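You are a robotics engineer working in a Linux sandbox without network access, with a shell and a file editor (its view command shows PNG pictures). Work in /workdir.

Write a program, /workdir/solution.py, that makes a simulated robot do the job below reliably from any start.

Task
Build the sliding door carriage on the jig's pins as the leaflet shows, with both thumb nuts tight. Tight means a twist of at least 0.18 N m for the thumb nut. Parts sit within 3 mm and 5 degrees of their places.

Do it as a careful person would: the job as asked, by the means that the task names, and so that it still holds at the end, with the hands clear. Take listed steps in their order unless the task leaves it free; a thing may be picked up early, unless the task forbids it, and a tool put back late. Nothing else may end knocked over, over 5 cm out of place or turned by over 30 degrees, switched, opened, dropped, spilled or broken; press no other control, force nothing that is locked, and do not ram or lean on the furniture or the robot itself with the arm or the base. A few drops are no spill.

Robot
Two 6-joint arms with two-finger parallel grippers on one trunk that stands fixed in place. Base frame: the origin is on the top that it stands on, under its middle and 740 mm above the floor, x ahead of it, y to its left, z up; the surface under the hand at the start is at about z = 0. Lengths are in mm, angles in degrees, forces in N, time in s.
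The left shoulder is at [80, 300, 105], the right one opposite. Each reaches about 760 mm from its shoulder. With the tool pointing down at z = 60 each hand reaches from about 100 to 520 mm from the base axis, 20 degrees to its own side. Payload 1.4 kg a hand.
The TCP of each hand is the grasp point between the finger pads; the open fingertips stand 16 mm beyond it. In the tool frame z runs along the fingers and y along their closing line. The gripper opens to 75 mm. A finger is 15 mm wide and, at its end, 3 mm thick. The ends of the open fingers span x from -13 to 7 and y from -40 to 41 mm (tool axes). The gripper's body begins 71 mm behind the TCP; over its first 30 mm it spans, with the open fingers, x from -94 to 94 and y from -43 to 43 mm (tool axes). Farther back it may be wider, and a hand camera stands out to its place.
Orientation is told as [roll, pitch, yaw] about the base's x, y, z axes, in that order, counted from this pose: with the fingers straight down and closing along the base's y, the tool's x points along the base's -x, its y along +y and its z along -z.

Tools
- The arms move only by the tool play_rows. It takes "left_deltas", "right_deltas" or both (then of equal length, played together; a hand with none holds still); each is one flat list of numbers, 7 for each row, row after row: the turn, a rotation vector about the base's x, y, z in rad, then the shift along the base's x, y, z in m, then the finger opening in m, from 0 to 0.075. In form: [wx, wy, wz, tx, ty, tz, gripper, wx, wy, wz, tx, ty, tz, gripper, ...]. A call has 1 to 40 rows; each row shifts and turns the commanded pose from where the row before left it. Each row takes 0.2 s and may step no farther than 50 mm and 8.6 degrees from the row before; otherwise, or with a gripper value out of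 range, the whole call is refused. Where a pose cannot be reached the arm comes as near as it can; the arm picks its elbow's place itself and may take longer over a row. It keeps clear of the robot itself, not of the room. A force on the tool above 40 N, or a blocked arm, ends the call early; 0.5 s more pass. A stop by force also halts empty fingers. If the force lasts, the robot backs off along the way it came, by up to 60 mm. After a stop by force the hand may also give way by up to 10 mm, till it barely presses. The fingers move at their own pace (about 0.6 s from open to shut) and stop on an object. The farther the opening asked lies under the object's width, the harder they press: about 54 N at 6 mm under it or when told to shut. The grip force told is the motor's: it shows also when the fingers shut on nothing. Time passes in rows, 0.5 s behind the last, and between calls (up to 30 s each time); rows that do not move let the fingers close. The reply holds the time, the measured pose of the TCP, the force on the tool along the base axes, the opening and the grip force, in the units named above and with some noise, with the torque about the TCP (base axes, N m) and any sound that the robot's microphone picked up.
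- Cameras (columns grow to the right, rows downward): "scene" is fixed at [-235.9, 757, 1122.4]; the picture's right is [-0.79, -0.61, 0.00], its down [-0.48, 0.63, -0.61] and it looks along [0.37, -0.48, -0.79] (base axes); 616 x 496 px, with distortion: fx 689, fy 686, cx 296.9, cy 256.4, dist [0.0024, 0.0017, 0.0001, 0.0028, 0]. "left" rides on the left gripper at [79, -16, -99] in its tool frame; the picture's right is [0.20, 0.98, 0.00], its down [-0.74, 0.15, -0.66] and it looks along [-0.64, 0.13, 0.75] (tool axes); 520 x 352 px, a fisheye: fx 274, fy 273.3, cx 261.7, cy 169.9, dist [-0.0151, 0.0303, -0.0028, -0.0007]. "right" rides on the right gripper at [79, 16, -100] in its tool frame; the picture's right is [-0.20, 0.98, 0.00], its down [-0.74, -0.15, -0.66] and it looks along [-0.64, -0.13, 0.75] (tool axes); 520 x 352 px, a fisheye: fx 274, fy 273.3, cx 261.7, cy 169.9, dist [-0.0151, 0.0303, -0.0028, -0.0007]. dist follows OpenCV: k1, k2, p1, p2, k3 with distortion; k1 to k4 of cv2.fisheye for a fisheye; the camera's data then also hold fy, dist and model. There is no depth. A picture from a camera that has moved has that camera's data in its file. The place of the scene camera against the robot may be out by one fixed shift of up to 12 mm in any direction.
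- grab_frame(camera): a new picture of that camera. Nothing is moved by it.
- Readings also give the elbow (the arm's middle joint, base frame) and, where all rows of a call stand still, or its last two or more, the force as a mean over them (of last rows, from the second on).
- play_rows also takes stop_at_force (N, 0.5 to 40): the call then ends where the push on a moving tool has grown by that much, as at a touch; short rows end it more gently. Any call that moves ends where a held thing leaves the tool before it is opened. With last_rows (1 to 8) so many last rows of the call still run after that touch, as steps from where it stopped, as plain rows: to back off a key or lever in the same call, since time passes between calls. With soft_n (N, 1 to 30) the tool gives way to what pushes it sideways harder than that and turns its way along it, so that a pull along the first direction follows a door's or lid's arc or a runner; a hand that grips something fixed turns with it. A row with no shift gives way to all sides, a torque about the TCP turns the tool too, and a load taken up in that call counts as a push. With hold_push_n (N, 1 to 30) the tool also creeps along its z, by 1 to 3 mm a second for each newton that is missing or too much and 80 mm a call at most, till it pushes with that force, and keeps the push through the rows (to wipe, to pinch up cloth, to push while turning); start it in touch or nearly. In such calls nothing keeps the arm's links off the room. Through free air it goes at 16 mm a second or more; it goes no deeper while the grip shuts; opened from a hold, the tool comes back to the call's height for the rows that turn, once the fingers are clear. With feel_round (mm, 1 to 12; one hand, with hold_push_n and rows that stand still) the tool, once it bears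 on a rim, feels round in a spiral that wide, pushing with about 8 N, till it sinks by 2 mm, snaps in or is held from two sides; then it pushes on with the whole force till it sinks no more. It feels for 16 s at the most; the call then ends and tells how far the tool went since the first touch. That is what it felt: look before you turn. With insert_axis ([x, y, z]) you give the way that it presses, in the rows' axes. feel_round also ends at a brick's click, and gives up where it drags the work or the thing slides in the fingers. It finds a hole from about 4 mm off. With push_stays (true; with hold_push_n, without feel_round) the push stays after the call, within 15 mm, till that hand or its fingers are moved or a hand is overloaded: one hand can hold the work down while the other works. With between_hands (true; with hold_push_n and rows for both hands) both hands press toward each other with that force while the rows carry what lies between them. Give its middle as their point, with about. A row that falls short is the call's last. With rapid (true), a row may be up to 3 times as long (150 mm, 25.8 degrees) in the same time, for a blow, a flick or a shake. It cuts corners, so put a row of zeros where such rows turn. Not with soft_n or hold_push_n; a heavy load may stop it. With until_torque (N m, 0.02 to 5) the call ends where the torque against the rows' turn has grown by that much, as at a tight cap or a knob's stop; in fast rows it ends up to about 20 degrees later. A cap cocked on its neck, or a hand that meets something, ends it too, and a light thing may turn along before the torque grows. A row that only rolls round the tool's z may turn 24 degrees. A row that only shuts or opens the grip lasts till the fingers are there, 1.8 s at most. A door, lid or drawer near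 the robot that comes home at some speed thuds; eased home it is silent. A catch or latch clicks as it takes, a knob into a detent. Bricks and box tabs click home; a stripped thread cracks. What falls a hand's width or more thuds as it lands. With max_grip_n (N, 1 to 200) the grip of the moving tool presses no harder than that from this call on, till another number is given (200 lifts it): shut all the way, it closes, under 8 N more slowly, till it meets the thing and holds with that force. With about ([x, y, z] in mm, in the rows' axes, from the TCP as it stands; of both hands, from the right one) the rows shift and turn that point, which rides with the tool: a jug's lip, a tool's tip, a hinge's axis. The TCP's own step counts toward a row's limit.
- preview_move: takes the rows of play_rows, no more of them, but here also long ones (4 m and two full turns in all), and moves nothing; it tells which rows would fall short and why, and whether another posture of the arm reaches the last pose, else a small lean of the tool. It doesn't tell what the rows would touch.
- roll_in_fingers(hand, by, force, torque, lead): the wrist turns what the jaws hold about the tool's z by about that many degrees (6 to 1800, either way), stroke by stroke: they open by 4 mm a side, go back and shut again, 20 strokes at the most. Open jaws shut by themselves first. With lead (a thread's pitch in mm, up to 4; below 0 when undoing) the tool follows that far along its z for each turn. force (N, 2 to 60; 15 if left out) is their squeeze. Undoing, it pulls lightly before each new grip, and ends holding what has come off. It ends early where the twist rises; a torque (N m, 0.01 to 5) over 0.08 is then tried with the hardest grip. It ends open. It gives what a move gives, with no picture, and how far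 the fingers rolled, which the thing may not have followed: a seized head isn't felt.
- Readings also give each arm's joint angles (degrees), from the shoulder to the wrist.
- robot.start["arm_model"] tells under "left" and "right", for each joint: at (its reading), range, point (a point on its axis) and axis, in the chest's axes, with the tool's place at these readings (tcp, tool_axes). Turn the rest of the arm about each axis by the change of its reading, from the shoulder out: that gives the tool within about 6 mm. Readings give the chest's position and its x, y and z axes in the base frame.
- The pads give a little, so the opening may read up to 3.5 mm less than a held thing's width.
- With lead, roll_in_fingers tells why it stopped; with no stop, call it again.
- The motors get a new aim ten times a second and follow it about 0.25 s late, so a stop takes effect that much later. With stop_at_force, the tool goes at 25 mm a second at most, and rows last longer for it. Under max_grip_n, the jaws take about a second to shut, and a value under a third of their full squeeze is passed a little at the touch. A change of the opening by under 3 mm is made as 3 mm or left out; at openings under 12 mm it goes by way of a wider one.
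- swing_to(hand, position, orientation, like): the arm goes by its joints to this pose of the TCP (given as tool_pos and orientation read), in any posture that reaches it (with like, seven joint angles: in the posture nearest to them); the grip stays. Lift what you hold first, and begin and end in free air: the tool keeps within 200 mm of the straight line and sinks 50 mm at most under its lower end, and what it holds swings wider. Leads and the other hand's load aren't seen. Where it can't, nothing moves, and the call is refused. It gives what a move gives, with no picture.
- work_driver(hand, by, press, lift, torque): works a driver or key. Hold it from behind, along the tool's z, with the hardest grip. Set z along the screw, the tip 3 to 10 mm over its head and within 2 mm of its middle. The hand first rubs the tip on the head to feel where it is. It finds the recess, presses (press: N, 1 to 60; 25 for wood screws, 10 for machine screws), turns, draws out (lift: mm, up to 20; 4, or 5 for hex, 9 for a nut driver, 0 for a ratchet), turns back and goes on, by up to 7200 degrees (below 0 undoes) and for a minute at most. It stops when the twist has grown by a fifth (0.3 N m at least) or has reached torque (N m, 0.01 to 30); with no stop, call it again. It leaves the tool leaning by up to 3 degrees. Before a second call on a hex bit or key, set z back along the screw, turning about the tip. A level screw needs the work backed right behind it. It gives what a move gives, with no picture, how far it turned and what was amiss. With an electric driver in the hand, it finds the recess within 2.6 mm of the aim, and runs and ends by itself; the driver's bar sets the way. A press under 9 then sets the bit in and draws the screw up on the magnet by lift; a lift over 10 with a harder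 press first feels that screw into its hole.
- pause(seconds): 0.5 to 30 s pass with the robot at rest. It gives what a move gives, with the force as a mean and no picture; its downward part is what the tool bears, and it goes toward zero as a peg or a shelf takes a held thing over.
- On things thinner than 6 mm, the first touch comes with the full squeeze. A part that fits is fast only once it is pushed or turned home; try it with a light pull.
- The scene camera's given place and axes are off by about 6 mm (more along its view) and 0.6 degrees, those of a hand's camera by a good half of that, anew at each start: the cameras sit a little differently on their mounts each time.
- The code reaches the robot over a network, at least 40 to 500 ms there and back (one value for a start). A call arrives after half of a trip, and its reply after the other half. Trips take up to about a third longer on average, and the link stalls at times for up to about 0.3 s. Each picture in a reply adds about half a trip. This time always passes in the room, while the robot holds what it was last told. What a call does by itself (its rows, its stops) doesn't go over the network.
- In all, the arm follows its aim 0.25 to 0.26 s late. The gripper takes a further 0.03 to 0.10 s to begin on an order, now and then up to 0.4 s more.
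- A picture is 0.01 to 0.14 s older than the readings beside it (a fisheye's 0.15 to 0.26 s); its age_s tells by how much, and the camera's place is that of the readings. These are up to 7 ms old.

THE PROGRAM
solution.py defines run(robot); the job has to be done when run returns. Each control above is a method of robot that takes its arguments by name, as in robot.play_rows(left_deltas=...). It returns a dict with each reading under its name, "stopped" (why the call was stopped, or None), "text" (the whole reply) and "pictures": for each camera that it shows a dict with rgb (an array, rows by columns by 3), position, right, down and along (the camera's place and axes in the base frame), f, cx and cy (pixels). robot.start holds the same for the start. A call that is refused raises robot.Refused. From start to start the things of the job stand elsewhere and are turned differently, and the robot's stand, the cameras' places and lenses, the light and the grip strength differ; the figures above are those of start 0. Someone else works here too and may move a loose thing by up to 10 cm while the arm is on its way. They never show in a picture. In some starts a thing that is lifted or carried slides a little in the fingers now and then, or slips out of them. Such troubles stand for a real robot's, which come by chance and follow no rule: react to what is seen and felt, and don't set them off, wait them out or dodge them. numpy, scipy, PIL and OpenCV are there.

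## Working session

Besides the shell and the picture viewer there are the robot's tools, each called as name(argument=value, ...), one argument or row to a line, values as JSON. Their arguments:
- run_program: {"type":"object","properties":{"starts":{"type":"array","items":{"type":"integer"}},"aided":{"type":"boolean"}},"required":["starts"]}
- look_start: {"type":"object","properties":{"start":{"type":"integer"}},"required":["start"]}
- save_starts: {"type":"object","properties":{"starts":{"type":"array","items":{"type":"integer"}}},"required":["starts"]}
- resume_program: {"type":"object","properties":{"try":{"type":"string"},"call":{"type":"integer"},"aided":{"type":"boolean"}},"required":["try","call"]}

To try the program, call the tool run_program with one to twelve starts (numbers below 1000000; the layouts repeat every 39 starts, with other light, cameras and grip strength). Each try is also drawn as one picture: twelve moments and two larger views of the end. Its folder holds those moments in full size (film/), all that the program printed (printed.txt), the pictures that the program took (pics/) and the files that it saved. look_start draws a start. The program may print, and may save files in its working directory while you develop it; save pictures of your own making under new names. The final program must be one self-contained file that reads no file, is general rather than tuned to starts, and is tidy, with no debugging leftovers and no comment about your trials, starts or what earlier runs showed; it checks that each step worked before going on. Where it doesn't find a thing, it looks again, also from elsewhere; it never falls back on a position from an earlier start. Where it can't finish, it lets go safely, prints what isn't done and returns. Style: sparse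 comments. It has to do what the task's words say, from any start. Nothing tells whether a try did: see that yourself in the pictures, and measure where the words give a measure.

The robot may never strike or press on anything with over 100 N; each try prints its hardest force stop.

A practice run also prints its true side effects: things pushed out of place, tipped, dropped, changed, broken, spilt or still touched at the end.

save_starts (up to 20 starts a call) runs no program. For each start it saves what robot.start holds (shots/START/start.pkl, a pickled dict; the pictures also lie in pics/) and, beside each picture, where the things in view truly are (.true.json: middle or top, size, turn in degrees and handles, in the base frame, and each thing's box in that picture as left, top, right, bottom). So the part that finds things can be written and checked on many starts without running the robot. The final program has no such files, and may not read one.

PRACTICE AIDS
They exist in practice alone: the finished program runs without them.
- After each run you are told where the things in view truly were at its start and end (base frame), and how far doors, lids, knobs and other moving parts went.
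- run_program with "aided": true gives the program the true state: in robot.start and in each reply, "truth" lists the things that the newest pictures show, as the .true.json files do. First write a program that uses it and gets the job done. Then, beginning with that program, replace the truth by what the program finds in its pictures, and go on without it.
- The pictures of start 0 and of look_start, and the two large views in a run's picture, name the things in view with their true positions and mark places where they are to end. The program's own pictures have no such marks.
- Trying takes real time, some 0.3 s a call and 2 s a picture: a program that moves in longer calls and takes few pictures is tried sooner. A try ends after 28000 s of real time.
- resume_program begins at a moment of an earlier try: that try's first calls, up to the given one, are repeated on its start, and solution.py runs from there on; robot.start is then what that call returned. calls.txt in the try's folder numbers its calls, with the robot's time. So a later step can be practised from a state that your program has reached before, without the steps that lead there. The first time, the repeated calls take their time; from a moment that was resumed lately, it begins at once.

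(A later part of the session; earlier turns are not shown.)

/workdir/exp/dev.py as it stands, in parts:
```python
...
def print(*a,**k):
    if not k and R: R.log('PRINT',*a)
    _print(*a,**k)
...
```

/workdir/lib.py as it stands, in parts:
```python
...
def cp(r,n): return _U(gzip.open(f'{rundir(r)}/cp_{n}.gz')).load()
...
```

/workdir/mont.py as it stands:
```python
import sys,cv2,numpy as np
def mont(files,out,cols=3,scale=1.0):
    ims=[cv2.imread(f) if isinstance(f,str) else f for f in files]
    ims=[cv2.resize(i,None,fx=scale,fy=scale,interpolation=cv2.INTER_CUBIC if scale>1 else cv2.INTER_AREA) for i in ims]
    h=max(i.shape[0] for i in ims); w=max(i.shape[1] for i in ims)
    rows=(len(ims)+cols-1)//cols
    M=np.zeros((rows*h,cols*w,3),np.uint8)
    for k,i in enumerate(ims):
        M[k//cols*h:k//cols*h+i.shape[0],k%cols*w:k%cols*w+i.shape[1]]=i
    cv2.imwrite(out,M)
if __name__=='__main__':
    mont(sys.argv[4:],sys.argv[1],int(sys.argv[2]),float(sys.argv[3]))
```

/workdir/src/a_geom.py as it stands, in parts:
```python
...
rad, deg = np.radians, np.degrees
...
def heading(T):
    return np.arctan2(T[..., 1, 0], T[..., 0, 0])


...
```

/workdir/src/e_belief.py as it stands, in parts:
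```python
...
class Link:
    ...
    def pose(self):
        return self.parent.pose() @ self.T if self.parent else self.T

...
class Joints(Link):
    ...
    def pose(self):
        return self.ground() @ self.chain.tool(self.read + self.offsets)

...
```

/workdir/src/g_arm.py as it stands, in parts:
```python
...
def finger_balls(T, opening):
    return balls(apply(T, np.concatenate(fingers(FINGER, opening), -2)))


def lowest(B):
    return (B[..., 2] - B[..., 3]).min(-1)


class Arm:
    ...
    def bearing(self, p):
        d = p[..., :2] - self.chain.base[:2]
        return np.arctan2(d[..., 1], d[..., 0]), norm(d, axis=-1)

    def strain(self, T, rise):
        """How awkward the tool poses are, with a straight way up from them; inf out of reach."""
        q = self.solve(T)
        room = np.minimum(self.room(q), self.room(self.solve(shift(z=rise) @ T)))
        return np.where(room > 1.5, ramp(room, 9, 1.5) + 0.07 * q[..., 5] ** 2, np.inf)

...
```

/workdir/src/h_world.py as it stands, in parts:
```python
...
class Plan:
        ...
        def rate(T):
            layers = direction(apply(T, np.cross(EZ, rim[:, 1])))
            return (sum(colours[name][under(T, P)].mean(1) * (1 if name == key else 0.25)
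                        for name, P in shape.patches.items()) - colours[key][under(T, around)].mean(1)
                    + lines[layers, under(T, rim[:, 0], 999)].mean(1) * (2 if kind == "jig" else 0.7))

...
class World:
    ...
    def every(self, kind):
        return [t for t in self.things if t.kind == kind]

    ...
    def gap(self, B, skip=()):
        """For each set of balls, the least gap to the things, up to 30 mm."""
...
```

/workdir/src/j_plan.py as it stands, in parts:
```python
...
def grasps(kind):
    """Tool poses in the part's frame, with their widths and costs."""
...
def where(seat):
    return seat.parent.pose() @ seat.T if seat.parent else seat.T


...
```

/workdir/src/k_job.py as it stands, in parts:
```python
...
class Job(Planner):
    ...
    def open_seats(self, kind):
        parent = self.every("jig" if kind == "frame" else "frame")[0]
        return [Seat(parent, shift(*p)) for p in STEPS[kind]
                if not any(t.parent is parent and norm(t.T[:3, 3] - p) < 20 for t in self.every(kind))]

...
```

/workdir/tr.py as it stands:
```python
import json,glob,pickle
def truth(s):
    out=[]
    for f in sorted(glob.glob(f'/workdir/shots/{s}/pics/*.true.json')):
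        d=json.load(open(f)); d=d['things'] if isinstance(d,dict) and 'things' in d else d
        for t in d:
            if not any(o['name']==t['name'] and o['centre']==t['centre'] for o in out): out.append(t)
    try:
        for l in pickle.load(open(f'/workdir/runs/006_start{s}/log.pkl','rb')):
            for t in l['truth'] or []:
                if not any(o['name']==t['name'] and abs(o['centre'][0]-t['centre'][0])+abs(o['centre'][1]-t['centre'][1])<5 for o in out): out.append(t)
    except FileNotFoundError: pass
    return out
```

```bash
cd /workdir; cat src/i_motion.py src/j_plan.py
```

```text
# ---------------------------------------------------------------- getting about

CRUISE = 80.0
TUCKED = [(200, 145, 0, 0), (170, 145, 0, 90), (170, 145, 0, -90), (280, 260, 45, 0)]
VANTAGES = [(170, 145, 0, 0), (340, 160, 15, 0), (450, 150, 30, 0), (430, 100, 8, 0), (560, 105, 35, 0)] + [
    (out, up, tilt, side * yaw) for side in BOTH
    for out, up, tilt, yaw in ((190, 145, 0, 70), (330, 125, 0, 95), (420, 100, 3, 95), (500, 110, 22, 80))]


def apart(A, B):
    """For each set of balls in A, the least gap to the balls B."""
    gaps = cdist(A[..., :3].reshape(-1, 3), B[:, :3]) - B[:, 3]
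    return (gaps.min(1).reshape(A.shape[:-1]) - A[..., 3]).min(-1)


class Motion(World):
    def __init__(self, robot):
        super().__init__(robot)
        self.parked = set()

    def other(self, arm):
        return self.arms[arm is self.arms[0]]

    def self_gap(self, arm, q, other=True):
        """The least gap to the pole, the arm's own root and, if asked, the other arm."""
        spheres, hand = arm.spheres(q), arm.hand(q)
        moving = np.concatenate([spheres[:, 3:-len(HAND)], hand], 1)
        own = [apart(h, s[:10]) for h, s in zip(hand, spheres)]
        gaps = np.minimum(own, apart(moving, POLE) - 10)
        if other:
            o = self.other(arm)
            gaps = np.minimum(gaps, apart(moving, np.vstack([o.spheres(o.joints.read), o.hand(o.joints.read)])) - 25)
        return gaps

    def ladder(self, arm, T, top=CRUISE):
        """Postures from T straight up to a height, leaning outward where the reach needs it."""
        axis = unit(np.cross(T[:3, 3] - arm.chain.base, EZ))
        rungs, tilts = [arm.solve(T)], rad(span(0, 45, 3))
        while (missing := top - lowest(arm.hand(rungs[-1]))) > 0.5 and len(rungs) < 12:
            T = shift(z=min(missing, 15)) @ T
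            q = arm.solve(pose(rot(np.outer(tilts, axis)) @ T[:3, :3], T[:3, 3]))
            first = (arm.room(q) > 1.5).argmax()
            rungs.append(q[first])
            tilts = tilts[first:]
        return np.array(rungs)

    def is_clear(self, arm, postures):
        """Whether the way through these postures is no tighter than is safe, or than its ends."""
        path = densify(postures, 0.04)
        hand = arm.hand(path)
        own = self.self_gap(arm, path)
        things = self.gap(np.concatenate([arm.spheres(path)[:, 3:], hand], 1), [arm.held])
        for gaps, safe in ((things, 18), (own, 12), (lowest(hand), CRUISE - 12), (arm.room(path), 1)):
            ends = np.minimum(gaps[0] + np.arange(len(path)) / 2, gaps[-1] + np.arange(len(path))[::-1] / 2)
            if (gaps < np.minimum(safe, ends - 3)).any():
                return False
        return things[-1] > 3 and own[-1] > 0 and (own.min() > 55 or arm.allows(path))

    def route(self, arm, down):
        """A clear way from where the arm is to the top of a ladder and down it, or None."""
        near = norm(difference(arm.pose(), arm.place(down[-1]))[3:5]) < 40
        if near and self.is_clear(arm, np.array([arm.joints.read, down[-1]])):
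            return down[-1:]
        up = self.ladder(arm, arm.pose())
        swings = [arm.bearing(arm.place(q)[:3, 3])[0] for q in (up[-1], down[0])]
        detours = [[]]
        for tuck in TUCKED:
            a, b = (arm.posture(swing, *tuck) for swing in swings)
            detours += [[a], [b], [a, b]]
        for via in detours:
            if self.is_clear(arm, np.array([up[-1], *via, down[0]])):
                return np.vstack([up[1:], *via, down])

    def travel(self, arm, T, opening=None):
        """Takes the tool to T by way of the cruising height."""
        self.park(self.other(arm))
        self.parked.discard(arm)
        way = self.route(arm, self.ladder(arm, T)[::-1])
        if way is None:
            raise Trouble(f"no clear way for the {arm.name} arm")
        if opening is not None:
            arm.opening = opening
        arm.glide(way, 0.7 if arm.held else 1.0)

    def rise(self, arm, top=CRUISE):
        rungs = self.ladder(arm, arm.pose(), top)[1:]
        if len(rungs):
            arm.glide(rungs, 0.4)

    def park(self, arm):
        """Draws an arm in and swings it out of the other's way."""
        if arm not in self.parked:
            ways = (self.route(arm, arm.posture(arm.side * rad(swing), *tuck)[None])
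                    for swing in (70, 40, 10, -20) for tuck in TUCKED[:2])
            way = next((w for w in ways if w is not None), None)
            if way is not None:
                arm.glide(way)
            self.parked.add(arm)

    def survey(self):
        """Finds the leaflet and the jig, learns the arms' errors from the jig and looks for the parts."""
        self.look(data=self.robot.start["pictures"]["scene"])
        for arm in self.arms:
            arm.opening = 0.0
            arm.glide([arm.posture(arm.bearing(arm.pose()[:3, 3])[0], *TUCKED[0])])
        for arm in [None, *self.arms]:
            if not self.every("leaflet"):
                self.look(arm)
        for arm in self.arms:
            self.park(arm)
        self.look()
        if not self.search(["jig"], 20):
            raise Trouble("the jig is not to be seen")
        for arm in sorted(self.arms, key=lambda a: a in self.parked):
            self.calibrate(arm)
        self.search(PARTS, 14)

    def calibrate(self, arm):
        for back, up, tilt, yaw in ((70, 140, 12, 0), (20, 115, 15, 50), (20, 115, 15, -50)):
            swing, out = arm.bearing(self.every("jig")[0].pose()[:3, 3])
            q = arm.posture(swing, min(out, 500) - back, up, tilt + 10 * ramp(out, 420, 480), yaw)
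            with suppress(Trouble):
                self.travel(arm, arm.place(q))
                self.look(arm)

    def search(self, kinds, most):
        """Looks where the table has been seen least, until all of these kinds are found."""
        if not any(map(self.missing, kinds)):
            return True
        self.look()
        views = [(arm, arm.posture(swing, *vantage)) for arm in self.arms
                 for swing in rad(span(-140, 140, 20)) for vantage in VANTAGES]
        views = [(arm, q) for arm, q in views if arm.room(q) > 2]
        sharp = np.array([self.coverage(arm.lens, arm.place(q) @ arm.camera.T) for arm, q in views])
        while most and any(map(self.missing, kinds)):
            effort = [1 + np.abs(q - arm.joints.read).max() / 4 + 0.5 * (arm in self.parked) for arm, q in views]
            gain = sharp @ self.unseen / effort
            if gain.max() == 0:
                break
            arm, q = views[best := gain.argmax()]
            with suppress(Trouble):
                if self.gap(arm.spheres(q)) > 25 and self.self_gap(arm, q[None], False) > 10:
                    self.travel(arm, arm.place(q), 0.0)
                    self.look(arm)
                    self.unseen *= 1 - 0.3 * sharp[best]
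                    most -= 1
                    if most % 5 == 0:
                        self.look()
            sharp[best] = 0
        return not any(map(self.missing, kinds))


# ---------------------------------------------------------------- choosing grasps

# Closing direction (0 is along y), middle, width, fingertip height and dislike, in the part's frame.
GRIPS = {
    "frame": [(0, 0, 0, 52, 2.5, 0)],
    "bush": [(0, 0, 0, 14, 6.5, 0)],
    "wheel": [(0, 0, 0, 44, 2, 0)],
    "block": [(90, 0, 0, 26, 7, 0), (0, 0, -9, 54, 3, 0.3)],
    "wiper": [(0, 0.5, 0, 34, 7, 0), (0, 4, 0, 34, 8, 0.2), (90, -6.5, 0, 31, 6, 0.5), (0, -17, 0, 40, 4, 3)],
    "buffer": [(0, 1.5, 0, 34, 6, 0), (90, 8.5, 0, 35, 4, 0.5)],
    "bar": [(0, 0, 0, 7.6, 7, 0), (90, 0, 0, 36, 7, 0.5)],
    "nut": [(0, 0, 0, 28, 3, 0)],
}
TILTS = rad([-24, -12, 0, 8, 16, 23, 29, 35, 40, 45])
FINGER_GAPS = np.array([[8.0], [5], [3], [2]])
# How high above its seat a part first meets its peg, and where it is free of all around it.
HEIGHTS = {"frame": (14, 24), "bush": (36, 43), "wheel": (16, 40), "block": (12, 25), "wiper": (12, 25),
           "buffer": (12, 25), "bar": (17, 25), "nut": (6, 14)}

THREAD_START, THREAD_END, PITCH = 38.0, 31.0, 1.25
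NOTCH = 0.12


def symmetries(kind):
    return turn(EZ, span(0, 2 * np.pi, 0.27 if kind in ROUND else np.pi if kind == "bar" else 7)[1:])


def grasps(kind):
    """Tool poses in the part's frame, with their widths and costs."""
    flips = [0] if kind in ROUND + ("bar",) else [0, 180]
    rows = [(flat(x, y, rad(angle + flip), tip + 6 * abs(np.sin(tilt))) @ turn(EY, -tilt) @ DOWN @ shift(1, 0, -16),
             width, dislike + (tilt / 0.5) ** 2 * (8 if kind == "nut" else 1 + (tilt < 0)))
            for angle, x, y, width, tip, dislike in GRIPS[kind] for flip in flips for tilt in TILTS]
    return [np.array(column) for column in zip(*rows)]


def round_grasps(kind):
    """Tool poses all round the middle of a part, with their widths."""
    shape, rows = SHAPES[kind], []
    for angle, x, y, width, tip, _ in GRIPS[kind]:
        for flip, tilt, depth in grid([0, 180], span(-180, 170, 10), [4, 1]):
            G = flat(x, y, rad(angle + flip), (tip + shape.height) / 2) @ turn(EY, rad(tilt)) @ DOWN @ shift(1, 0, depth - 16)
            if shape.distance(finger_balls(G, width)[:, :3]).min() > -1:
                rows += [(S @ G, width) for S in symmetries(kind)]
    return [np.array(column) for column in zip(*rows)]


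def mistrust(arm, thing, G):
    """A cost for grasps that are like those that have failed."""
    return sum(1.5 * ramp(norm(twist(inv(failed) @ G) * [30, 30, 30, 1, 1, 1], axis=-1), 30, 0)
               for a, failed in thing.failures if a is arm)


Choice = namedtuple("Choice", "cost arm thing grasp width opening seat")
Seat = namedtuple("Seat", "parent T")


def where(seat):
    return seat.parent.pose() @ seat.T if seat.parent else seat.T


class Planner(Motion):
    def rate(self, arm, T, widths, rise, skip=()):
        """The cost of having the tool at each pose around a part, and the best opening there."""
        cost, opening = arm.strain(T, rise), np.zeros(T.shape[:-2])
        ok = np.isfinite(cost)
        if ok.any():
            T, q = T[ok], arm.solve(T[ok])
            trials = np.minimum(np.broadcast_to(widths, ok.shape)[ok] + 2 * FINGER_GAPS, 75)
            gaps = np.minimum([self.gap(finger_balls(shift(z=3) @ T, o), skip) for o in trials], FINGER_GAPS)
            opening[ok] = trials[gaps.argmax(0), np.arange(len(T))]
            spheres = arm.spheres(q)[:, 3:]
            bulk = np.min([self.gap(spheres, skip), lowest(spheres), self.self_gap(arm, q, False)], 0)
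            tips = finger_balls(T, opening[ok])
            free = (self.gap(tips, skip) > 0.7) & (lowest(tips) > 0) & (gaps.max(0) > 1) & (bulk > 3)
            cost[ok] += np.where(free, 2 * ramp(gaps.max(0), 5, 1) ** 2 + 1.5 * ramp(bulk, 20, 3) ** 2
                                 + 6 * T[:, 2, 1] ** 2, np.inf)
        return cost, opening

    def screened(self, arm, T, thing):
        """From which tool poses the jig hides a thing from the hand's camera."""
        jig = self.every("jig")[0]
        eyes = (inv(jig.pose()) @ T @ arm.camera.T)[..., :3, 3]
        P = np.broadcast_to(apply(inv(jig.pose()) @ thing.pose(), thing.shape.centre), eyes.shape)
        return jig.shape.hides(P.reshape(-1, 3), eyes.reshape(-1, 3)).reshape(T.shape[:-2])

    def choices(self, kind, seats):
        """Ways to take a loose part to one of the seats, or to a better place on the table; best first."""
        (G, widths, costs), turns = grasps(kind), symmetries(kind)
        things = [t for t in self.loose(kind) if t.fallen and t.sure] or self.loose(kind)
        turned, picks, choices = turns[:, None] @ G, [], []
        for arm in self.arms:
            for thing in things:
                cost, opening = self.rate(arm, thing.pose() @ turned, widths, 12)
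                cost += 0.15 * norm(arm.solve(thing.pose() @ turned) - arm.joints.read, axis=-1) ** 0.5
                cost += 0.6 * self.screened(arm, thing.pose() @ turned, thing) + 1.5 * (not thing.sure)
                picks.append((arm, thing, cost + costs + mistrust(arm, thing, turned), opening))
        placing = {arm: np.array([self.rate(arm, where(seat) @ turned, widths, HEIGHTS[kind][1], things)[0].min(0)
                                  for seat in seats]) for arm in self.arms}

        def offer(targets, costs_there):
            for arm, thing, cost, opening in picks:
                there = costs_there[arm]
                for g in np.flatnonzero(np.isfinite(cost.min(0) + there.min(0))):
                    s, k = cost[:, g].argmin(), there[:, g].argmin()
                    choices.append(Choice(cost[s, g] + there[k, g], arm, thing, turned[s, g],
                                          widths[g], opening[s, g], targets[k]))

        offer(seats, placing)
        if min([c.cost for c in choices], default=np.inf) > 2 and len(spots := self.spots(kind)):
            reach = {arm: arm.strain(spots[:, None, None] @ turned, 30).min(1) for arm in self.arms}
            onward = np.min([(reach[arm] + costs + placing[arm].min(0)).min(1) for arm in self.arms], 0)
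            offer([Seat(None, T) for T in spots], {arm: reach[arm] + onward[:, None] + 1 for arm in self.arms})
        choices += [c for thing in things if thing.pose()[2, 2] < 0.75 for c in self.rightings(thing)]
        return sorted(choices, key=lambda c: c.cost)

    def rightings(self, thing):
        """Ways to take a part that has tipped over, and to set it down so that it falls back toward its foot."""
        G, widths = round_grasps(thing.kind)
        level = np.abs((thing.pose() @ G)[:, 2, 1]) < 0.3
        G, widths = G[level], widths[level]
        spots = thin(self.spots(thing.kind), 12)[:, :2, 3]
        yaws, tilts = turn(EZ, span(0, 2 * np.pi, 0.5)[1:]), turn(EY, -rad([-32, -22, 0, 22, 32, 40]))
        P = (shift(*spots.T, 20)[:, None] @ yaws).reshape(-1, 1, 4, 4) @ tilts @ DOWN
        for arm in self.arms:
            cost, opening = self.rate(arm, thing.pose() @ G, widths, 12)
            cost += mistrust(arm, thing, G)
            there = self.rate(arm, P, 30, 15)[0] if np.isfinite(cost).any() else np.zeros(P.shape[:2])
            for g, k in grid(np.flatnonzero(np.isfinite(cost)), np.flatnonzero(np.isfinite(there.min(0)))):
                T = P[there[:, k].argmin(), k] @ inv(G[g])
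                left, now = np.arccos(np.clip([T[2, 2], thing.pose()[2, 2]], -1, 1))
                if left < now + 0.2:
                    seat = Seat(None, shift(z=-apply(T, thing.shape.skin)[:, 2].min()) @ T)
                    yield Choice(cost[g] + there[:, k].min() + 2 + 12 * max(left - (now - rad(80)).clip(0.2), 0) ** 2,
                                 arm, thing, G[g], widths[g], opening[g], seat)

    def strokes(self, nut):
        """The arm and the tool poses, clockwise in the nut's frame, of the longest stroke that turns it."""
        G, widths, costs = grasps("nut")
        T = turn(EZ, -span(0, 4 * np.pi, NOTCH))[:, None] @ shift(z=5) @ G
        options = []
        for arm in self.arms:
            free = np.all([np.isfinite(self.rate(arm, shift(z=z) @ nut.pose() @ T, widths, 15, [nut])[0])
                           for z in (0, THREAD_END - nut.T[2, 3])], 0)
            for g, column in enumerate(free.T):
                ends = np.flatnonzero(np.diff(np.r_[False, column, False])).reshape(-1, 2)
                options += [((b - a) / (1 + 0.3 * costs[g]) * (1.2 - 0.2 * (arm in self.parked)), arm, T[a + 1:b - 1, g])
                            for a, b in ends if b - a > 6]
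        if not options:
            raise Trouble("no arm can turn it")
        return max(options, key=lambda o: o[0])[1:]

    def spots(self, kind):
        """Free places on the table where a part can be set down to be gripped anew."""
        yaws = [0.0] if kind in ROUND else span(0, np.pi * (1 if kind == "bar" else 2), 0.53)[1:]
        T = flat(*grid(span(150, 430, 28), span(-420, 420, 28), yaws).T)
        out = np.min([arm.bearing(T[:, :3, 3])[1] for arm in self.arms], 0)
        T = T[(out > 230) & (out < 450)]
        B = balls(apply(T, thin(SHAPES[kind].skin, 40)), 8)
        gaps = np.minimum(self.gap(B), apart(B, POLE) - 60)
        T = T[gaps >= min(30, max(gaps.max() - 8, 8))]
        return T[np.argsort(np.abs(T[:, 1, 3]) * rng.random(len(T)))[:60 if kind in ROUND else 240]]
```

```bash
cd /workdir; cat src/k_job.py; cat exp/dev.py exp/drop.py; cat lib.py z.py lg.sh
```

```text
# ---------------------------------------------------------------- the job

# The leaflet's steps: the frame's place on the jig, then the other parts' places on the frame.
STEPS = {
    "frame": [(0, -11.2, 18)],
    "bush": [(s * STUD, 0, 8) for s in BOTH],
    "wheel": [(s * STUD, 0, 10.5) for s in BOTH],
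    "block": [(0, 0, 8)],
    "wiper": [(-TAB, 0, 8)],
    "buffer": [(TAB, 0, 8)],
    "bar": [(0, 0, 27)],
    "nut": [(s * STUD, 0, THREAD_START) for s in BOTH],
}
TIGHT = 0.33


class Job(Planner):
    def __init__(self, robot):
        super().__init__(robot)
        self.undone = [f"fitting the {kind}" for kind in STEPS] + ["tightening the nuts"]

    def build(self):
        self.persist(self.survey)
        for kind in STEPS:
            self.step(kind)
            self.undone.pop(0)
        for side in (1, -1, 1):
            self.persist(self.tighten, side)
        self.undone.pop(0)

    def withdraw(self):
        for arm in self.arms:
            with suppress(Trouble, self.robot.Refused):
                self.park(arm)

    def persist(self, action, *arguments):
        """Tries an action until it goes through, with the hands freed after each mishap."""
        for _ in range(8):
            try:
                return action(*arguments)
            except (Trouble, self.robot.Refused) as trouble:
                print(f"Mishap while {self.undone[0]}: {trouble}")
            for arm in self.arms:
                with suppress(Trouble, self.robot.Refused):
                    self.free(arm)
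        raise Trouble("too many mishaps")

    def open_seats(self, kind):
        parent = self.every("jig" if kind == "frame" else "frame")[0]
        return [Seat(parent, shift(*p)) for p in STEPS[kind]
                if not any(t.parent is parent and norm(t.T[:3, 3] - p) < 20 for t in self.every(kind))]

    def step(self, kind):
        for _ in range(8):
            if not self.open_seats(kind):
                return
            self.persist(self.fit, kind)
        raise Trouble(f"the {kind} does not get to its place")

    def fit(self, kind):
        if seats := self.open_seats(kind):
            choice = self.take(kind, seats)
            self.put(choice.arm, choice.seat)

    # ------------------------------------------------------------ picking up

    def take(self, kind, seats):
        """Picks up a part for one of the seats, after two looks at it from close by."""
        last = None
        self.search([kind], 12)
        for _ in range(8):
            for thing in self.loose(kind):
                if len(thing.failures) > 1 + 3 * thing.sure:
                    self.dismiss(thing)
            if not self.loose(kind) and not self.search([kind], 20):
                self.decoys.clear()
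            choice = next(iter(self.choices(kind, seats)), None)
            if not choice:
                for thing in self.loose(kind):
                    self.dismiss(thing)
                raise Trouble("it is not found within reach")
            arm, thing = choice.arm, choice.thing
            before = thing.pose()
            T = before @ choice.grasp
            close = last == (arm, thing) and norm(difference(arm.pose(), T)[3:5]) < 25
            top = apply(before, thing.shape.skin)[:, 2].max()
            try:
                self.travel(arm, arm.place(self.ladder(arm, T, top + 8 if close else max(top + 20, 55))[-1]),
                            choice.opening)
                picture = self.look(arm)
                if thing in self.things and self.seen[thing] is None and not close:
                    thing.failures.append((arm, choice.grasp))
                    continue
                last = (arm, thing) if self.confirm(picture, thing) else None
                if last and close and norm(twist(inv(before) @ thing.pose()) * [0, 0, 30, 1, 1, 1]) < 4:
                    self.seize(choice)
                    return choice
            except Trouble:
                thing.failures.append((arm, choice.grasp))
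                raise
        self.forget(thing)
        raise Trouble("it does not come into plain view")

    def confirm(self, picture, thing):
        """Whether the picture agrees that the part lies where and as it is thought to."""
        if thing not in self.things:
            return False
        if self.seen[thing] is None:
            return True
        kind, T = thing.kind, inv(picture.camera.pose()) @ thing.pose()
        if self.seen[thing]:
            _, best = (self.any_way(picture, kind, thing.pose(), thing) if thing.fallen
                       else self.either_way(picture, kind, T, thing))
            agreement = np.diag(inv(T) @ best)
            if agreement[2] > 0.9 and (agreement[0] > 0.5 or kind in ROUND + ("bar",)):
                return True
            if thing.fallen:
                self.forget(thing)
                self.plant_fallen(kind, picture, best)
                return False
        self.forget(thing)
        self.discover(picture)
        return False

    def seize(self, choice):
        arm, thing = choice.arm, choice.thing
        T = thing.pose() @ choice.grasp
        if not arm.descend(T, 0.8):
            thing.loosen(lying(thing.kind, 4))
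            raise Trouble("something is under the fingers")
        arm.grip(max(choice.width - 8, 0))
        if not -4 < arm.width - choice.width < 2:
            thing.loosen(lying(thing.kind, 4))
            raise Trouble("the grip missed")
        held = nudge(twist(inv(arm.pose()) @ T) * [0, 1, 0, 1, 0, 1]) @ inv(choice.grasp)
        thing.reset(arm.tool, held, in_grip(held, 1.3, 0.7, 0.6, 0.6))
        arm.held, arm.held_width = thing, arm.width
        self.rise(arm)
        self.check_load(arm)

    def check_load(self, arm):
        """Looks at the held part and at what lies around it."""
        thing = arm.held
        if not arm.holds():
            raise Trouble("it has slipped out")
        thing.loosen(in_grip(thing.T, 0.4, 0.1, 0.05, 0.15))
        picture = self.look(arm)
        if not self.seen[thing]:
            thing.loosen(in_grip(thing.T, 15, 2, 2, 6))
            if not self.observe(picture, thing):
                raise Trouble("it is not in the hand as it should be")

    # ------------------------------------------------------------ setting down

    def put(self, arm, seat):
        thing = arm.held
        meet, free = HEIGHTS[thing.kind] if seat.parent else (0, 15)
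        turns = symmetries(thing.kind)
        cost, opening = self.rate(arm, shift(z=3) @ where(seat) @ turns @ inv(thing.T), arm.width + 1, free - 3, [thing])
        best = cost.argmin()
        if np.isinf(cost[best]):
            raise Trouble("it cannot be set down as it is held")
        seat = Seat(seat.parent, seat.T @ turns[best])

        def target(height):
            return shift(z=height) @ where(seat) @ inv(thing.T)

        self.travel(arm, arm.place(self.ladder(arm, target(free), lowest(arm.hand(arm.solve(target(free)))) + 10)[-1]))
        if seat.parent:
            self.check_load(arm)
            arm.descend(target(meet + 6), 1.0)
            self.check_load(arm)
            self.insert(arm, target, meet)
        height = self.press_home(arm, target)
        arm.grip(opening[best])
        arm.held, thing.failures, thing.fallen = None, [], False
        high = max(height - 2.5, 0)
        thing.reset(seat.parent, seat.T, spread(1 + high, 0 if thing.kind in ROUND else 2.5, 1.0, 0.7 + high)
                    if seat.parent else lying(thing.kind, 2))
        self.rise(arm, 70)
        if seat.parent:
            self.check_seat(arm, thing, seat.T[2, 3], meet > 10 and not high)
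        elif seat.T[2, 2] < 0.99:
            self.lose(thing)

    def insert(self, arm, target, meet):
        """Gets the held part started on its peg."""
        def started():
            return difference(target(0), arm.pose())[5] < meet - 2.5

        for _ in range(4):
            arm.descend(target(meet + 2), 0.35)
            arm.move(arm.toward(target(meet - 5), 3))
            for radius in (1.5, 2.5, 3.5):
                if not started():
                    arm.wiggle(radius)
            if started():
                return
            self.check_load(arm)
            arm.move(shift(z=[4, 8, 12]) @ arm.aim)
            self.check_load(arm)
        raise Trouble("it does not go onto its peg")

    def press_home(self, arm, target):
        """Lowers the held part until it bears on its seat; gives how high it seems to stand there."""
        def height():
            return difference(target(0), arm.pose())[5]

        def stuck():
            return before - height() < 0.25 * step

        radii = [4, 3.5, 3, 2]
        for _ in range(15):
            before = height()
            step = np.clip(0.7 * before, 3, 12)
            arm.move(arm.toward(shift(z=-step) @ between(arm.pose(), target(before), 0.5), 5))
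            while stuck() and height() > 2 and radii:
                arm.wiggle(radii.pop())
            if stuck() or height() < -4:
                break
        reached = height()
        arm.move([shift(z=3) @ arm.aim])
        return reached

    def check_seat(self, arm, thing, height, felt=False):
        """Looks whether a part sits as it should; if not, it counts as loose again."""
        self.look(arm)
        for yaw in (0.7, -1.4):
            T = shift(*arm.pose()[:3, 3]) @ turn(EZ, yaw) @ pose(arm.pose()[:3, :3])
            if not self.seen[thing] and np.isfinite(arm.strain(T, 0)):
                self.travel(arm, T)
                self.look(arm)
        if self.seen[thing] or felt:
            if thing.T[2, 3] < height + 2.5 and lean(thing.T) < rad(4):
                return
        thing.reset(None, thing.pose(), spread(4, 4, 3, 3))
        thing.fallen, self.fallen[thing.kind] = True, thing.pose()[:2, 3]
        raise Trouble("it does not sit in its place")

    def free(self, arm):
        """Empties the hand, setting down what it holds, and lifts it clear."""
        if arm.holds():
            with suppress(Trouble, self.robot.Refused):
                self.rise(arm)
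                spots = self.spots(arm.held.kind)
                T = spots[:, None] @ symmetries(arm.held.kind) @ inv(arm.held.T)
                cost = arm.strain(T, 30).min(1) + norm(spots[:, :2, 3] - arm.pose()[:2, 3], axis=1) / 300
                self.put(arm, Seat(None, spots[cost.argmin()]))
        if arm.holds():
            with suppress(Trouble):
                ground = shift(z=-lowest(arm.hand(arm.joints.read))) @ arm.pose()
                self.press_home(arm, lambda height: shift(z=height) @ ground)
        if arm.width - arm.opening > 2:
            arm.grip(min(arm.width + 10, 75))
        if arm.held:
            arm.held.reset(None, arm.held.pose(), np.zeros(6))
            self.lose(arm.held)
            arm.held = None
        self.rise(arm)

    # ------------------------------------------------------------ tightening

    def tighten(self, side):
        """Screws a nut down stroke by stroke, until it stands on the bar and resists the twist."""
        self.step("nut")
        nut = max(self.every("nut"), key=lambda t: side * t.T[0, 3])
        arm, stroke = self.strokes(nut)
        turned = turn(EZ, heading(nut.T))[:3, :3]

        def tool(T, lift):
            return shift(*nut.pose()[:3, 3] + lift * EZ) @ pose(nut.parent.pose()[:3, :3] @ turned) @ T

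        def aims(poses):
            return shift(*(arm.aim - arm.reading)[:3, 3] / 2) @ arm.chain.tool(arm.solve(poses))

        self.travel(arm, tool(stroke[0], 22), 37.0)
        self.check_seat(arm, nut, THREAD_START)
        for _ in range(int(70 / NOTCH / len(stroke)) + 2):
            arm.descend(tool(stroke[0], 0), 0.8)
            arm.grip(20.0)
            if not -4 < arm.width - 28 < 2:
                nut.loosen(spread(2, 0, 1, 4))
                raise Trouble("the grip missed the nut")
            path = aims(tool(stroke, -3))
            size = 1 if nut.T[2, 3] < THREAD_END + 1.5 else len(path)
            for done in range(size, len(path) + 1, size):
                arm.move([*path[done - size:done], path[done - 1]])
                if firm := arm.torque[2] > TIGHT:
                    break
            arm.grip(37.0)
            nut.T[2, 3] = max(nut.T[2, 3] - PITCH * done * NOTCH / (2 * np.pi), THREAD_END)
            nut.loosen(spread(0.1, 0, 0.1, 1))
            if firm:
                self.rise(arm, 75)
                self.look(arm)
                if nut.T[2, 3] > THREAD_END + 2.5:
                    raise Trouble("the nut is fast before it is down")
                return
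            self.look(arm)
            arm.move(aims(tool(stroke[np.r_[len(stroke) - 1:-1:-1, 0]], 4)))
        raise Trouble("the nut does not get tight")


def run(robot):
    job = Job(robot)
    try:
        job.build()
    except Trouble as trouble:
        print(f"Stopped ({trouble}). Not done: {', '.join(job.undone)}.")
    job.withdraw()




# ======== development wrapper
import pickle,sys,types,time,os,traceback,io
np.set_printoptions(linewidth=200,suppress=True,precision=2)
_m=types.ModuleType('sol'); sys.modules['sol']=_m
for _k,_v in list(globals().items()):
    if isinstance(_v,type) and _v.__module__==Trouble.__dict__.get('_om',Belief.__dict__.get('_om',__name__)) or _k in('Seat','Choice'): setattr(_m,_k,_v)
for _k,_v in vars(_m).items():
    if isinstance(_v,type): _v.__module__='sol'
KIND={'carriage frame':'frame','axle bush':'bush','grooved door wheel':'wheel','anti-jump block':'block','end buffer':'buffer','track wiper':'wiper','cover bar':'bar','thumb nut':'nut','leaflet':'leaflet'}
class Proxy:
    def __init__(s,r): s.r=r; s.start=r.start; s.Refused=r.Refused; s.n=0; s.t=r.start['time']; s.f=open('log.txt','w'); s.npic=0; s.truth=r.start.get('truth'); s.last=r.start
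    def log(s,*a): print('%4d %5.0f %4.0f'%(s.n,s.t,time.process_time()),*a,file=s.f,flush=True)
    def __getattr__(s,k):
        f=getattr(s.r,k)
        def g(**kw):
            r=f(**kw); s.n+=1; s.t=r.get('time',s.t); s.truth=r.get('truth',s.truth); s.npic+=k=='grab_frame'
            if 'time' in r: s.last=r
            if s.t>LIMIT[0]: raise RuntimeError('time limit')
            if r['stopped'] or 'short' in r['text'] or 'out of reach' in r['text']: s.log('   STOP',k,r['stopped'],[l[:200] for l in r['text'].split('\n') if 'reach' in l or 'short' in l])
            snd=[l for l in r['text'].split('\n') if 'sound' in l or 'heard' in l]
            if snd: s.log('   SOUND',snd)
            return r
        return g
R=None; LIMIT=[2300]
def _draw(w,p,s=1.5):
    a=p.rgb[...,::-1].copy(); a[p.hidden>0]=a[p.hidden>0]*.8+[40,0,30]
    a=cv2.resize(a.clip(0,255).astype(np.uint8),None,fx=s,fy=s,interpolation=cv2.INTER_CUBIC)
    for t in w.things:
        T=inv(p.camera.pose())@t.pose(); E=w.sight(p,t.shape,T,t).edges(T)
        for u,v in p.project(apply(T,E[:,0])): cv2.circle(a,(int(((u+.5)*s-.5)*8),int(((v+.5)*s-.5)*8)),5,(0,255,0) if w.seen.get(t) else (0,0,255),-1,cv2.LINE_AA,3)
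    return cv2.rotate(a,cv2.ROTATE_180) if p.fisheye else a
def _wrap(C,name,after=None,before=None):
    f=getattr(C,name)
    def g(s,*a,**k):
        if before: before(s,*a,**k)
        r=f(s,*a,**k)
        if after: after(s,r,*a,**k)
        return r
    setattr(C,name,g)
def _look(w,p,arm=None,data=None):
    R.log('look',arm.name[0] if arm else 's',' '.join('%s:%.2f'%(t.kind[:3],v) for t,v in w.seen.items() if v is not None),'held %s'%(np.r_[deg(difference(arm.held.T0,arm.held.T)[:3]),difference(arm.held.T0,arm.held.T)[3:]]) if arm and arm.held and hasattr(arm.held,'T0') else '')
    cv2.imwrite('L%04d.jpg'%R.n,_draw(w,p))
_wrap(World,'look',_look)
import gzip
class _P(pickle.Pickler):
    def persistent_id(s,o):
        if isinstance(o,Shape): return [k for k,v in SHAPES.items() if v is o][0]
        if isinstance(o,Proxy): return 'R'
class _U(pickle.Unpickler):
    def persistent_load(s,k): return R if k=='R' else SHAPES[k]
def dump(o,f):
    with gzip.open(f,'wb',1) as g: _P(g).dump(o)
def _prep(w,data,arm=None):
    for a in w.arms: a.lens._ridges={}; a.lens.rgb=a.lens.light=None
    dump((w,arm,{k:v for k,v in data.items() if k!='rgb'}),'W%04d.gz'%R.n)
_wrap(World,'prepare',before=_prep)
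_wrap(World,'plant',lambda w,r,k,p,T:R.log('  plant',k,[t.pose()[:3,3].round() for t in w.every(k)][-1],'%.0f'%deg(heading(w.every(k)[-1].pose())),'' if w.every(k)[-1].sure else '?'))
_wrap(World,'forget',before=lambda w,t:R.log('  forget',t.kind,t.pose()[:3,3].round(),t.doubts))
_wrap(Planner,'choices',lambda w,r,k,seats:R.log('plan',k,*(['%.2f'%r[0].cost,r[0].arm.name,r[0].thing.pose()[:3,3].round(1),'tilt %.0f w%.0f/%.0f'%(deg(lean(r[0].grasp)),r[0].width,r[0].opening),'seat' if r[0].seat.parent else 'RELAY',r[0].seat.T[:3,3].round()] if r else ['none'])))
_wrap(World,'plant_fallen',lambda w,r,k,p,T:R.log('  FALLEN',k,w.things[-1].pose()[:3,3].round(),'up',w.things[-1].pose()[:3,2],w.seen[w.things[-1]]))
_wrap(World,'any_way',lambda w,r,p,k,pl,*a:R.log('  any',k,pl[:3,3].round(),'%.2f'%r[0],'up',(p.camera.pose()@r[1])[:3,2]))
def _t0(w,arm):
    if not hasattr(arm.held,'T0') or arm.held.T0_for is not arm.held.parent: arm.held.T0=arm.held.T.copy(); arm.held.T0_for=arm.held.parent
_wrap(Job,'check_load',before=_t0)
def _grip(a,r,o):
    R.log('  grip %.1f -> %.1f'%(o,a.width),a.force,R.last[a.name+'_grasp_force'])
    if a.held: a.held.T0_for=None
_wrap(Arm,'grip',_grip)
TARGET=[None]; LAST=[None]
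def _play(a,r,poses,**k):
    if TARGET[0] and a.held: R.log('    at',difference(TARGET[0](0),a.pose())[3:],'lag',difference(a.aim,a.reading)[3:],'F',a.force,'w',a.width,len(poses))
_wrap(Arm,'play',_play)
_wrap(Job,'insert',before=lambda w,arm,t,m:(R.log('insert',arm.held.kind,m),TARGET.__setitem__(0,t)))
_wrap(Job,'free',before=lambda w,a:TARGET.__setitem__(0,None))
_wrap(Job,'press_home',lambda w,r,*a:(TARGET.__setitem__(0,None),R.log('homed %.1f'%r)),lambda w,arm,t:(R.log('home'),TARGET.__setitem__(0,t)))
_wrap(Arm,'descend',lambda a,r,T,tol:R.log('  descended',deg(difference(T,a.pose())[:3]),difference(T,a.pose())[3:]))
_wrap(Job,'put',lambda w,r,a,s:R.log('PUT',LAST[0].kind,LAST[0].T[:3,3],'tilt %.1f yaw %.1f'%(deg(lean(LAST[0].T)),deg(heading(LAST[0].T)))),lambda w,a,s:LAST.__setitem__(0,a.held))
def checkpoint(w,tag):
    dump(w,'cp_%d.gz'%R.n); R.log('CHECKPOINT',tag)
_wrap(Job,'tighten',lambda w,r,n:R.log('TIGHT',[t.T[:3,3] for t in w.every('nut')]),lambda w,k:checkpoint(w,'tighten'))
_wrap(Planner,'strokes',lambda w,r,n:R.log('strokes',r[0].name,len(r[1])*7,'tilt %.0f'%deg(lean(r[1][0]))))
_wrap(Arm,'move',lambda a,r,p:a.torque[2]>.15 and a.opening==20 and not a.held and R.log('   torque',a.torque,a.force))
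def _fs(w,r,p,t):
    d=difference(B4[0],t.T)
    if norm(d)>1e-6: R.log('  SLID',t.kind,deg(d[:3]),d[3:])
B4=[None]
_wrap(World,'follow_slide',_fs,lambda w,p,t:B4.__setitem__(0,t.T.copy()))
_print=print
def print(*a,**k):
    if not k and R: R.log('PRINT',*a)
    _print(*a,**k)
_wrap(Job,'step',before=lambda w,k:checkpoint(w,k))
RESUME=None
_run=run
def run(robot):
    global R
    R=Proxy(robot)
    try:
        if RESUME:
            w=_U(gzip.open(RESUME[0])).load(); R.n=int(RESUME[0].split('_')[-1][:-3]); RESUME[1](w)
        else: _run(R)
    except Exception:
        R.log(traceback.format_exc()); print(traceback.format_exc()[-600:])
    R.log('END pics',R.npic)
_put=Job.put; DROPPED=set(); _r=[None]
def put(w,arm,seat):
    if _r[0] is None: _r[0]=np.random.default_rng(int(abs(R.start['left_tool_pos'][2]*1000+R.start['right_tool_pos'][0]*10)))
    r=_r[0]; k=arm.held.kind
    if seat.parent and k not in DROPPED:
        DROPPED.add(k); LIMIT[0]=R.t+450
        if r.random()<.65:
            jig=w.every('jig')[0].pose()
            for _ in range(10):
                tilt=r.choice([0,0,50]) if k not in('frame','bar') else 0
                p=apply(jig,[r.uniform(-130,130),r.uniform(-85,35)-60*(tilt>0),0])
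                T=arm.pose().copy(); T[:2,3]=p[:2]; T=shift(*T[:3,3])@turn(EZ,r.uniform(-.5,.5))@pose(T[:3,:3])
                if tilt: T=arm.place(arm.posture(*arm.bearing(p),120,tilt))
                T=shift(z=82-lowest(arm.hand(arm.solve(T))))@T
                if np.isfinite(arm.strain(T,0)):
                    w.travel(arm,T); R.log('DROP',k,tilt,(inv(jig)@arm.held.pose())[:3,3].round(),arm.held.pose()[:3,3].round())
                    arm.grip(min(arm.width+12,75)); arm.held_width=200; TARGET[0]=None
                    raise Trouble('test drop')
    return _put(w,arm,seat)
Job.put=put
Job.tighten=lambda w,s:None
import glob,pickle,sys,time
exec(''.join(open(f).read() for f in sorted(glob.glob('/workdir/src/[a-y]_*.py'))))
from mont import mont
from tr import truth
np.set_printoptions(linewidth=200,suppress=True,precision=2)
def start(s): return pickle.load(open(f'/workdir/shots/{s}/start.pkl','rb'))
class Fake:
    def __init__(s,k): s.start=start(k)
KIND={'carriage frame':'frame','axle bush':'bush','grooved door wheel':'wheel','anti-jump block':'block','end buffer':'buffer','track wiper':'wiper','cover bar':'bar','thumb nut':'nut','leaflet':'leaflet'}
OFF=dict(frame=(0,12),block=(0,-9),buffer=(8.5,0),wiper=(-6.5,0),leaflet=(0,96))
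def tpose(t):
    o=OFF.get(KIND[t['name']],(0,0)); return flat(t['centre'][0],t['centre'][1],rad(t['yaw']))@shift(-o[0],-o[1])
def draw(w,p,s=1.5,things=None):
    a=p.rgb[...,::-1].copy(); a[p.hidden>0]=a[p.hidden>0]*.7+[60,0,40]
    a=cv2.resize(a.clip(0,255).astype(np.uint8),None,fx=s,fy=s,interpolation=cv2.INTER_CUBIC)
    for t in things or w.things:
        T=inv(p.camera.pose())@t.pose(); E=w.sight(p,t.shape,T,t).edges(T)
        for u,v in p.project(apply(T,E[:,0])): cv2.circle(a,(int(((u+.5)*s-.5)*8),int(((v+.5)*s-.5)*8)),5,(0,255,0),-1,cv2.LINE_AA,3)
    return cv2.rotate(a,cv2.ROTATE_180) if p.fisheye else a
def label(a,t): cv2.putText(a,str(t),(5,25),0,.8,(0,0,255),2); return a
import gzip,json,os
from PIL import Image
class _U(pickle.Unpickler):
    def persistent_load(s,k): return None if k=='R' else SHAPES[k]
    def find_class(s,m,n): return globals()[n] if m=='sol' else super().find_class(m,n)
def rundir(r): return glob.glob(f'/workdir/runs/{r}')[0]
def cp(r,n): return _U(gzip.open(f'{rundir(r)}/cp_{n}.gz')).load()
def load(r,n):
    d=rundir(r); w,arm,data=_U(gzip.open(f'{d}/W{n:04d}.gz')).load()
    c=[f for f in sorted(glob.glob(f'{d}/pics/*_{arm.name if arm else "scene"}.json')) if 'true' not in f and np.allclose(json.load(open(f))['position'],data['position'],atol=.06)]
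    if not arm: c=[c[sum(_U(gzip.open(f)).load()[1] is None for f in sorted(glob.glob(f'{d}/W*.gz')) if f<f'{d}/W{n:04d}.gz')]]
    data['rgb']=np.array(Image.open(c[-1][:-4]+'png').convert('RGB'))
    return w,arm,data
from t18 import *
# z.py kind radius scale run:call ...
kind,r_,s_=sys.argv[1],int(sys.argv[2]),float(sys.argv[3]); out=[]
for a in sys.argv[4:]:
    r,n=a.split(':'); r=r.replace('_','_start'); raw=n.endswith('r'); n=int(n.rstrip('r')); w,arm,d=load(r,n); p=w.prepare(d,arm)
    t=arm.held if kind=='held' else w.every(kind.rstrip('01'))[int(kind[-1]) if kind[-1] in '01' else 0]
    if not raw:
        for k in w.every('jig')+[t]: w.observe(p,k)
    out.append(label(zoom(w,p,t,s_,r_,1.2,not raw),n))
mont(out,'v/m.png',min(len(out),int(1500/(2*r_*s_))),1)
#!/bin/bash
# lg.sh run from to [pattern to drop]
awk -v a=$2 -v b=$3 '$1+0>=a && $1+0<=b' runs/$1/log.txt | grep -v -E "${4:-^$}" | sed -E 's/ +/ /g; s/^ ?([0-9]+) [0-9]+ [0-9]+/\1/; s/ (res|lea):[0-9.]+//g' | cut -c1-${5:-170}
```

```bash
cd /workdir; ./lg.sh 016_start12 0 60 | head -70; cat t18.py | head -30
```

```text
0 plant leaflet [576. 98. -0.] -88 
0 plant jig [386. 84. -0.] -90 
0 plant bar [178. -39. 0.] -179 
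0 plant buffer [209. 110. -0.] -29 
0 plant wheel [287. 104. -0.] -0 
0 plant nut [441. 338. 0.] -0 ?
0 plant nut [290. 752. 0.] -0 ?
0 plant bush [ 369. -145. -0.] -0 ?
0 plant bush [308. 294. -0.] -0 ?
0 look s jig:0.88 bar:0.80 buf:0.89 whe:0.80 nut:0.77 bus:0.57 bus:0.47 
7 plant frame [348. 479. 1.] -180 
7 plant wiper [585. 431. 0.] 3 ?
7 look s jig:0.93 bar:0.80 buf:0.89 whe:0.77 nut:0.77 bus:0.48 fra:0.77 wip:0.71 
10 plant wheel [ 449. -249. -0.] 0 
10 plant nut [481. 20. 0.] -0 
10 look l jig:0.85 bar:0.95 wip:0.68 whe:0.94 nut:0.79 bus:0.56 whe:0.86 nut:0.78 
12 look l jig:0.86 fra:0.84 wip:0.77 whe:0.84 nut:0.69 nut:0.80 bus:0.75 
14 look l jig:0.93 bar:0.95 buf:0.95 whe:0.95 nut:0.80 bus:0.58 
19 look r jig:0.86 fra:0.84 wip:0.70 whe:0.87 nut:0.65 nut:0.66 bus:0.66 
21 look r jig:0.94 fra:0.65 wip:0.70 buf:0.93 whe:0.83 bus:0.56 
23 look r jig:0.83 fra:0.76 wip:0.66 whe:0.87 nut:0.73 nut:0.69 bus:0.69 
24 look s jig:0.90 fra:0.77 bar:0.79 wip:0.71 buf:0.89 whe:0.77 whe:0.84 nut:0.78 bus:0.46 
26 look r 
31 look l wip:0.74 
33 look l jig:0.93 fra:0.85 nut:0.57 bus:0.50 
38 look r whe:0.79 bus:0.54 
39 look s jig:0.91 fra:0.77 bar:0.78 wip:0.69 buf:0.89 whe:0.80 whe:0.82 nut:0.77 bus:0.47 
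42 look r 
44 look r whe:0.69 bus:0.56 
49 look l fra:0.85 wip:0.89 
52 plant block [ 231. -215. 0.] -133 
52 look l fra:0.80 bar:0.90 buf:0.89 whe:0.76 bus:0.52 bus:0.54 blo:0.96 
52 CHECKPOINT frame
52 plan frame none
52 forget frame [342. 468. 4.] 0
52 PRINT Mishap while fitting the frame: it is not found within reach
53 look s jig:0.77 bar:0.78 bus:0.52 
56 look l nut:0.66 
58 look l 
59 look s jig:0.92 bar:0.78 wip:0.71 buf:0.89 whe:0.78 nut:0.70 bus:0.46 
from lib import *
def zoom(w,p,t,s=5,r=48,gain=1.6,over=True):
    T=inv(p.camera.pose())@t.pose(); c=p.project(apply(T,t.shape.centre)); x0,y0=(c-r).astype(int)
    a=np.pad(p.rgb,((200,200),(200,200),(0,0)))[y0+200:y0+200+2*r,x0+200:x0+200+2*r,::-1]
    a=cv2.resize((255*(a/255)**(1/gain)).astype(np.uint8),None,fx=s,fy=s,interpolation=cv2.INTER_CUBIC)
    if over:
        for u,v in p.project(apply(T,w.sight(p,t.shape,T,t).edges(T)[:,0]))-(x0,y0): cv2.circle(a,(int((u+.5)*s),int((v+.5)*s)),1,(0,255,0),-1)
    return cv2.rotate(a,cv2.ROTATE_180)
if __name__=='__main__':
    out=[]
    for a in sys.argv[1:]:
        r,n=a.split(':'); w,arm,d=load(r,int(n)); p=w.prepare(d,arm); out.append(label(zoom(w,p,arm.held,4),n))
    mont(out,'v/m.png',4,1)
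```

```bash
cd /workdir; export OMP_NUM_THREADS=1 OPENBLAS_NUM_THREADS=1; cat > t29.py <<'E'
from lib import *
w=cp('016_start12',52)
for t in w.things: print(t.kind,t.pose()[:3,3].round(),round(deg(heading(t.pose()))),t.sure)
f=w.every('frame')[0]
G,widths,costs=grasps('frame')
seat=w.open_seats('frame')[0]
for arm in w.arms:
    T=f.pose()@G
    print(arm.name,arm.bearing(f.pose()[:3,3]),arm.strain(T,12))
    print(w.rate(arm,T,widths,12))
    print('low',lowest(finger_balls(T,60+0*widths)))
    print('gap',w.gap(finger_balls(T,60+0*widths)))
    print('seat',w.rate(arm,where(seat)@G,widths,24,[f]))
E
python3 t29.py; python3 mont.py v/m.png 2 0.8 runs/016_start12/L0007.jpg runs/016_start12/L0049.jpg
```

```text
leaflet [567.  88.   4.] -89 True
jig [384.  78.   0.] -90 True
rests [384.  77.   0.] -90 True
bar [175. -44.   0.] -180 True
buffer [206. 105.   0.] -29 True
wheel [285.  99.  -0.] 0 True
nut [439. 332.  -0.] 0 True
bush [ 366. -151.   -0.] 0 True
bush [306. 289.  -0.] 0 True
frame [342. 468.   4.] -179 True
wiper [582. 423.  -0.] 1 True
wheel [ 449. -251.   -0.] 0 True
nut [481.  18.  -0.] 0 True
block [ 231. -215.    0.] -133 True
left (np.float64(0.5364616411512451), np.float64(328.26458459720516)) [ inf  inf  inf  inf  inf  inf  inf  inf  inf  inf  inf 0.02 0.02 0.02 0.02 0.03 0.03 0.03 0.03 0.02]
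(array([ inf,  inf,  inf,  inf,  inf,  inf,  inf,  inf,  inf,  inf,  inf, 0.19, 0.19, 0.19, 0.19, 0.19, 0.19, 0.19, 0.19, 0.7 ]), array([ 0.,  0.,  0.,  0.,  0.,  0.,  0.,  0.,  0.,  0.,  0., 68., 68., 68., 68., 68., 68., 68., 68., 68.]))
low [1.55 1.5  1.43 1.37 1.3  1.24 1.2  1.15 1.12 1.09 1.53 1.48 1.44 1.38 1.32 1.26 1.21 1.17 1.13 1.1 ]
gap [2.26 2.21 2.16 2.09 2.02 1.96 1.92 1.87 1.84 1.81 2.25 2.21 2.16 2.09 2.03 1.97 1.92 1.88 1.84 1.81]
seat (array([ inf, 0.04, 0.05, 0.05, 0.06, 0.06, 0.06, 0.07, 0.07, 0.51, 0.85,  inf,  inf,  inf,  inf,  inf,  inf,  inf,  inf,  inf]), array([ 0., 68., 68., 68., 68., 68., 68., 68., 68., 68., 68.,  0.,  0.,  0.,  0.,  0.,  0.,  0.,  0.,  0.]))
right (np.float64(1.218624774773918), np.float64(817.9780221184781)) [inf inf inf inf inf inf inf inf inf inf inf inf inf inf inf inf inf inf inf inf]
(array([inf, inf, inf, inf, inf, inf, inf, inf, inf, inf, inf, inf, inf, inf, inf, inf, inf, inf, inf, inf]), array([0., 0., 0., 0., 0., 0., 0., 0., 0., 0., 0., 0., 0., 0., 0., 0., 0., 0., 0., 0.]))
low [1.55 1.5  1.43 1.37 1.3  1.24 1.2  1.15 1.12 1.09 1.53 1.48 1.44 1.38 1.32 1.26 1.21 1.17 1.13 1.1 ]
gap [2.26 2.21 2.16 2.09 2.02 1.96 1.92 1.87 1.84 1.81 2.25 2.21 2.16 2.09 2.03 1.97 1.92 1.88 1.84 1.81]
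seat (array([ inf,  inf,  inf,  inf,  inf,  inf,  inf,  inf,  inf,  inf,  inf,  inf,  inf, 0.8 , 0.04, 0.04, 0.04, 0.04, 0.04, 0.48]), array([ 0.,  0.,  0.,  0.,  0.,  0.,  0.,  0.,  0.,  0.,  0.,  0.,  0., 68., 68., 68., 68., 68., 68., 68.]))
```

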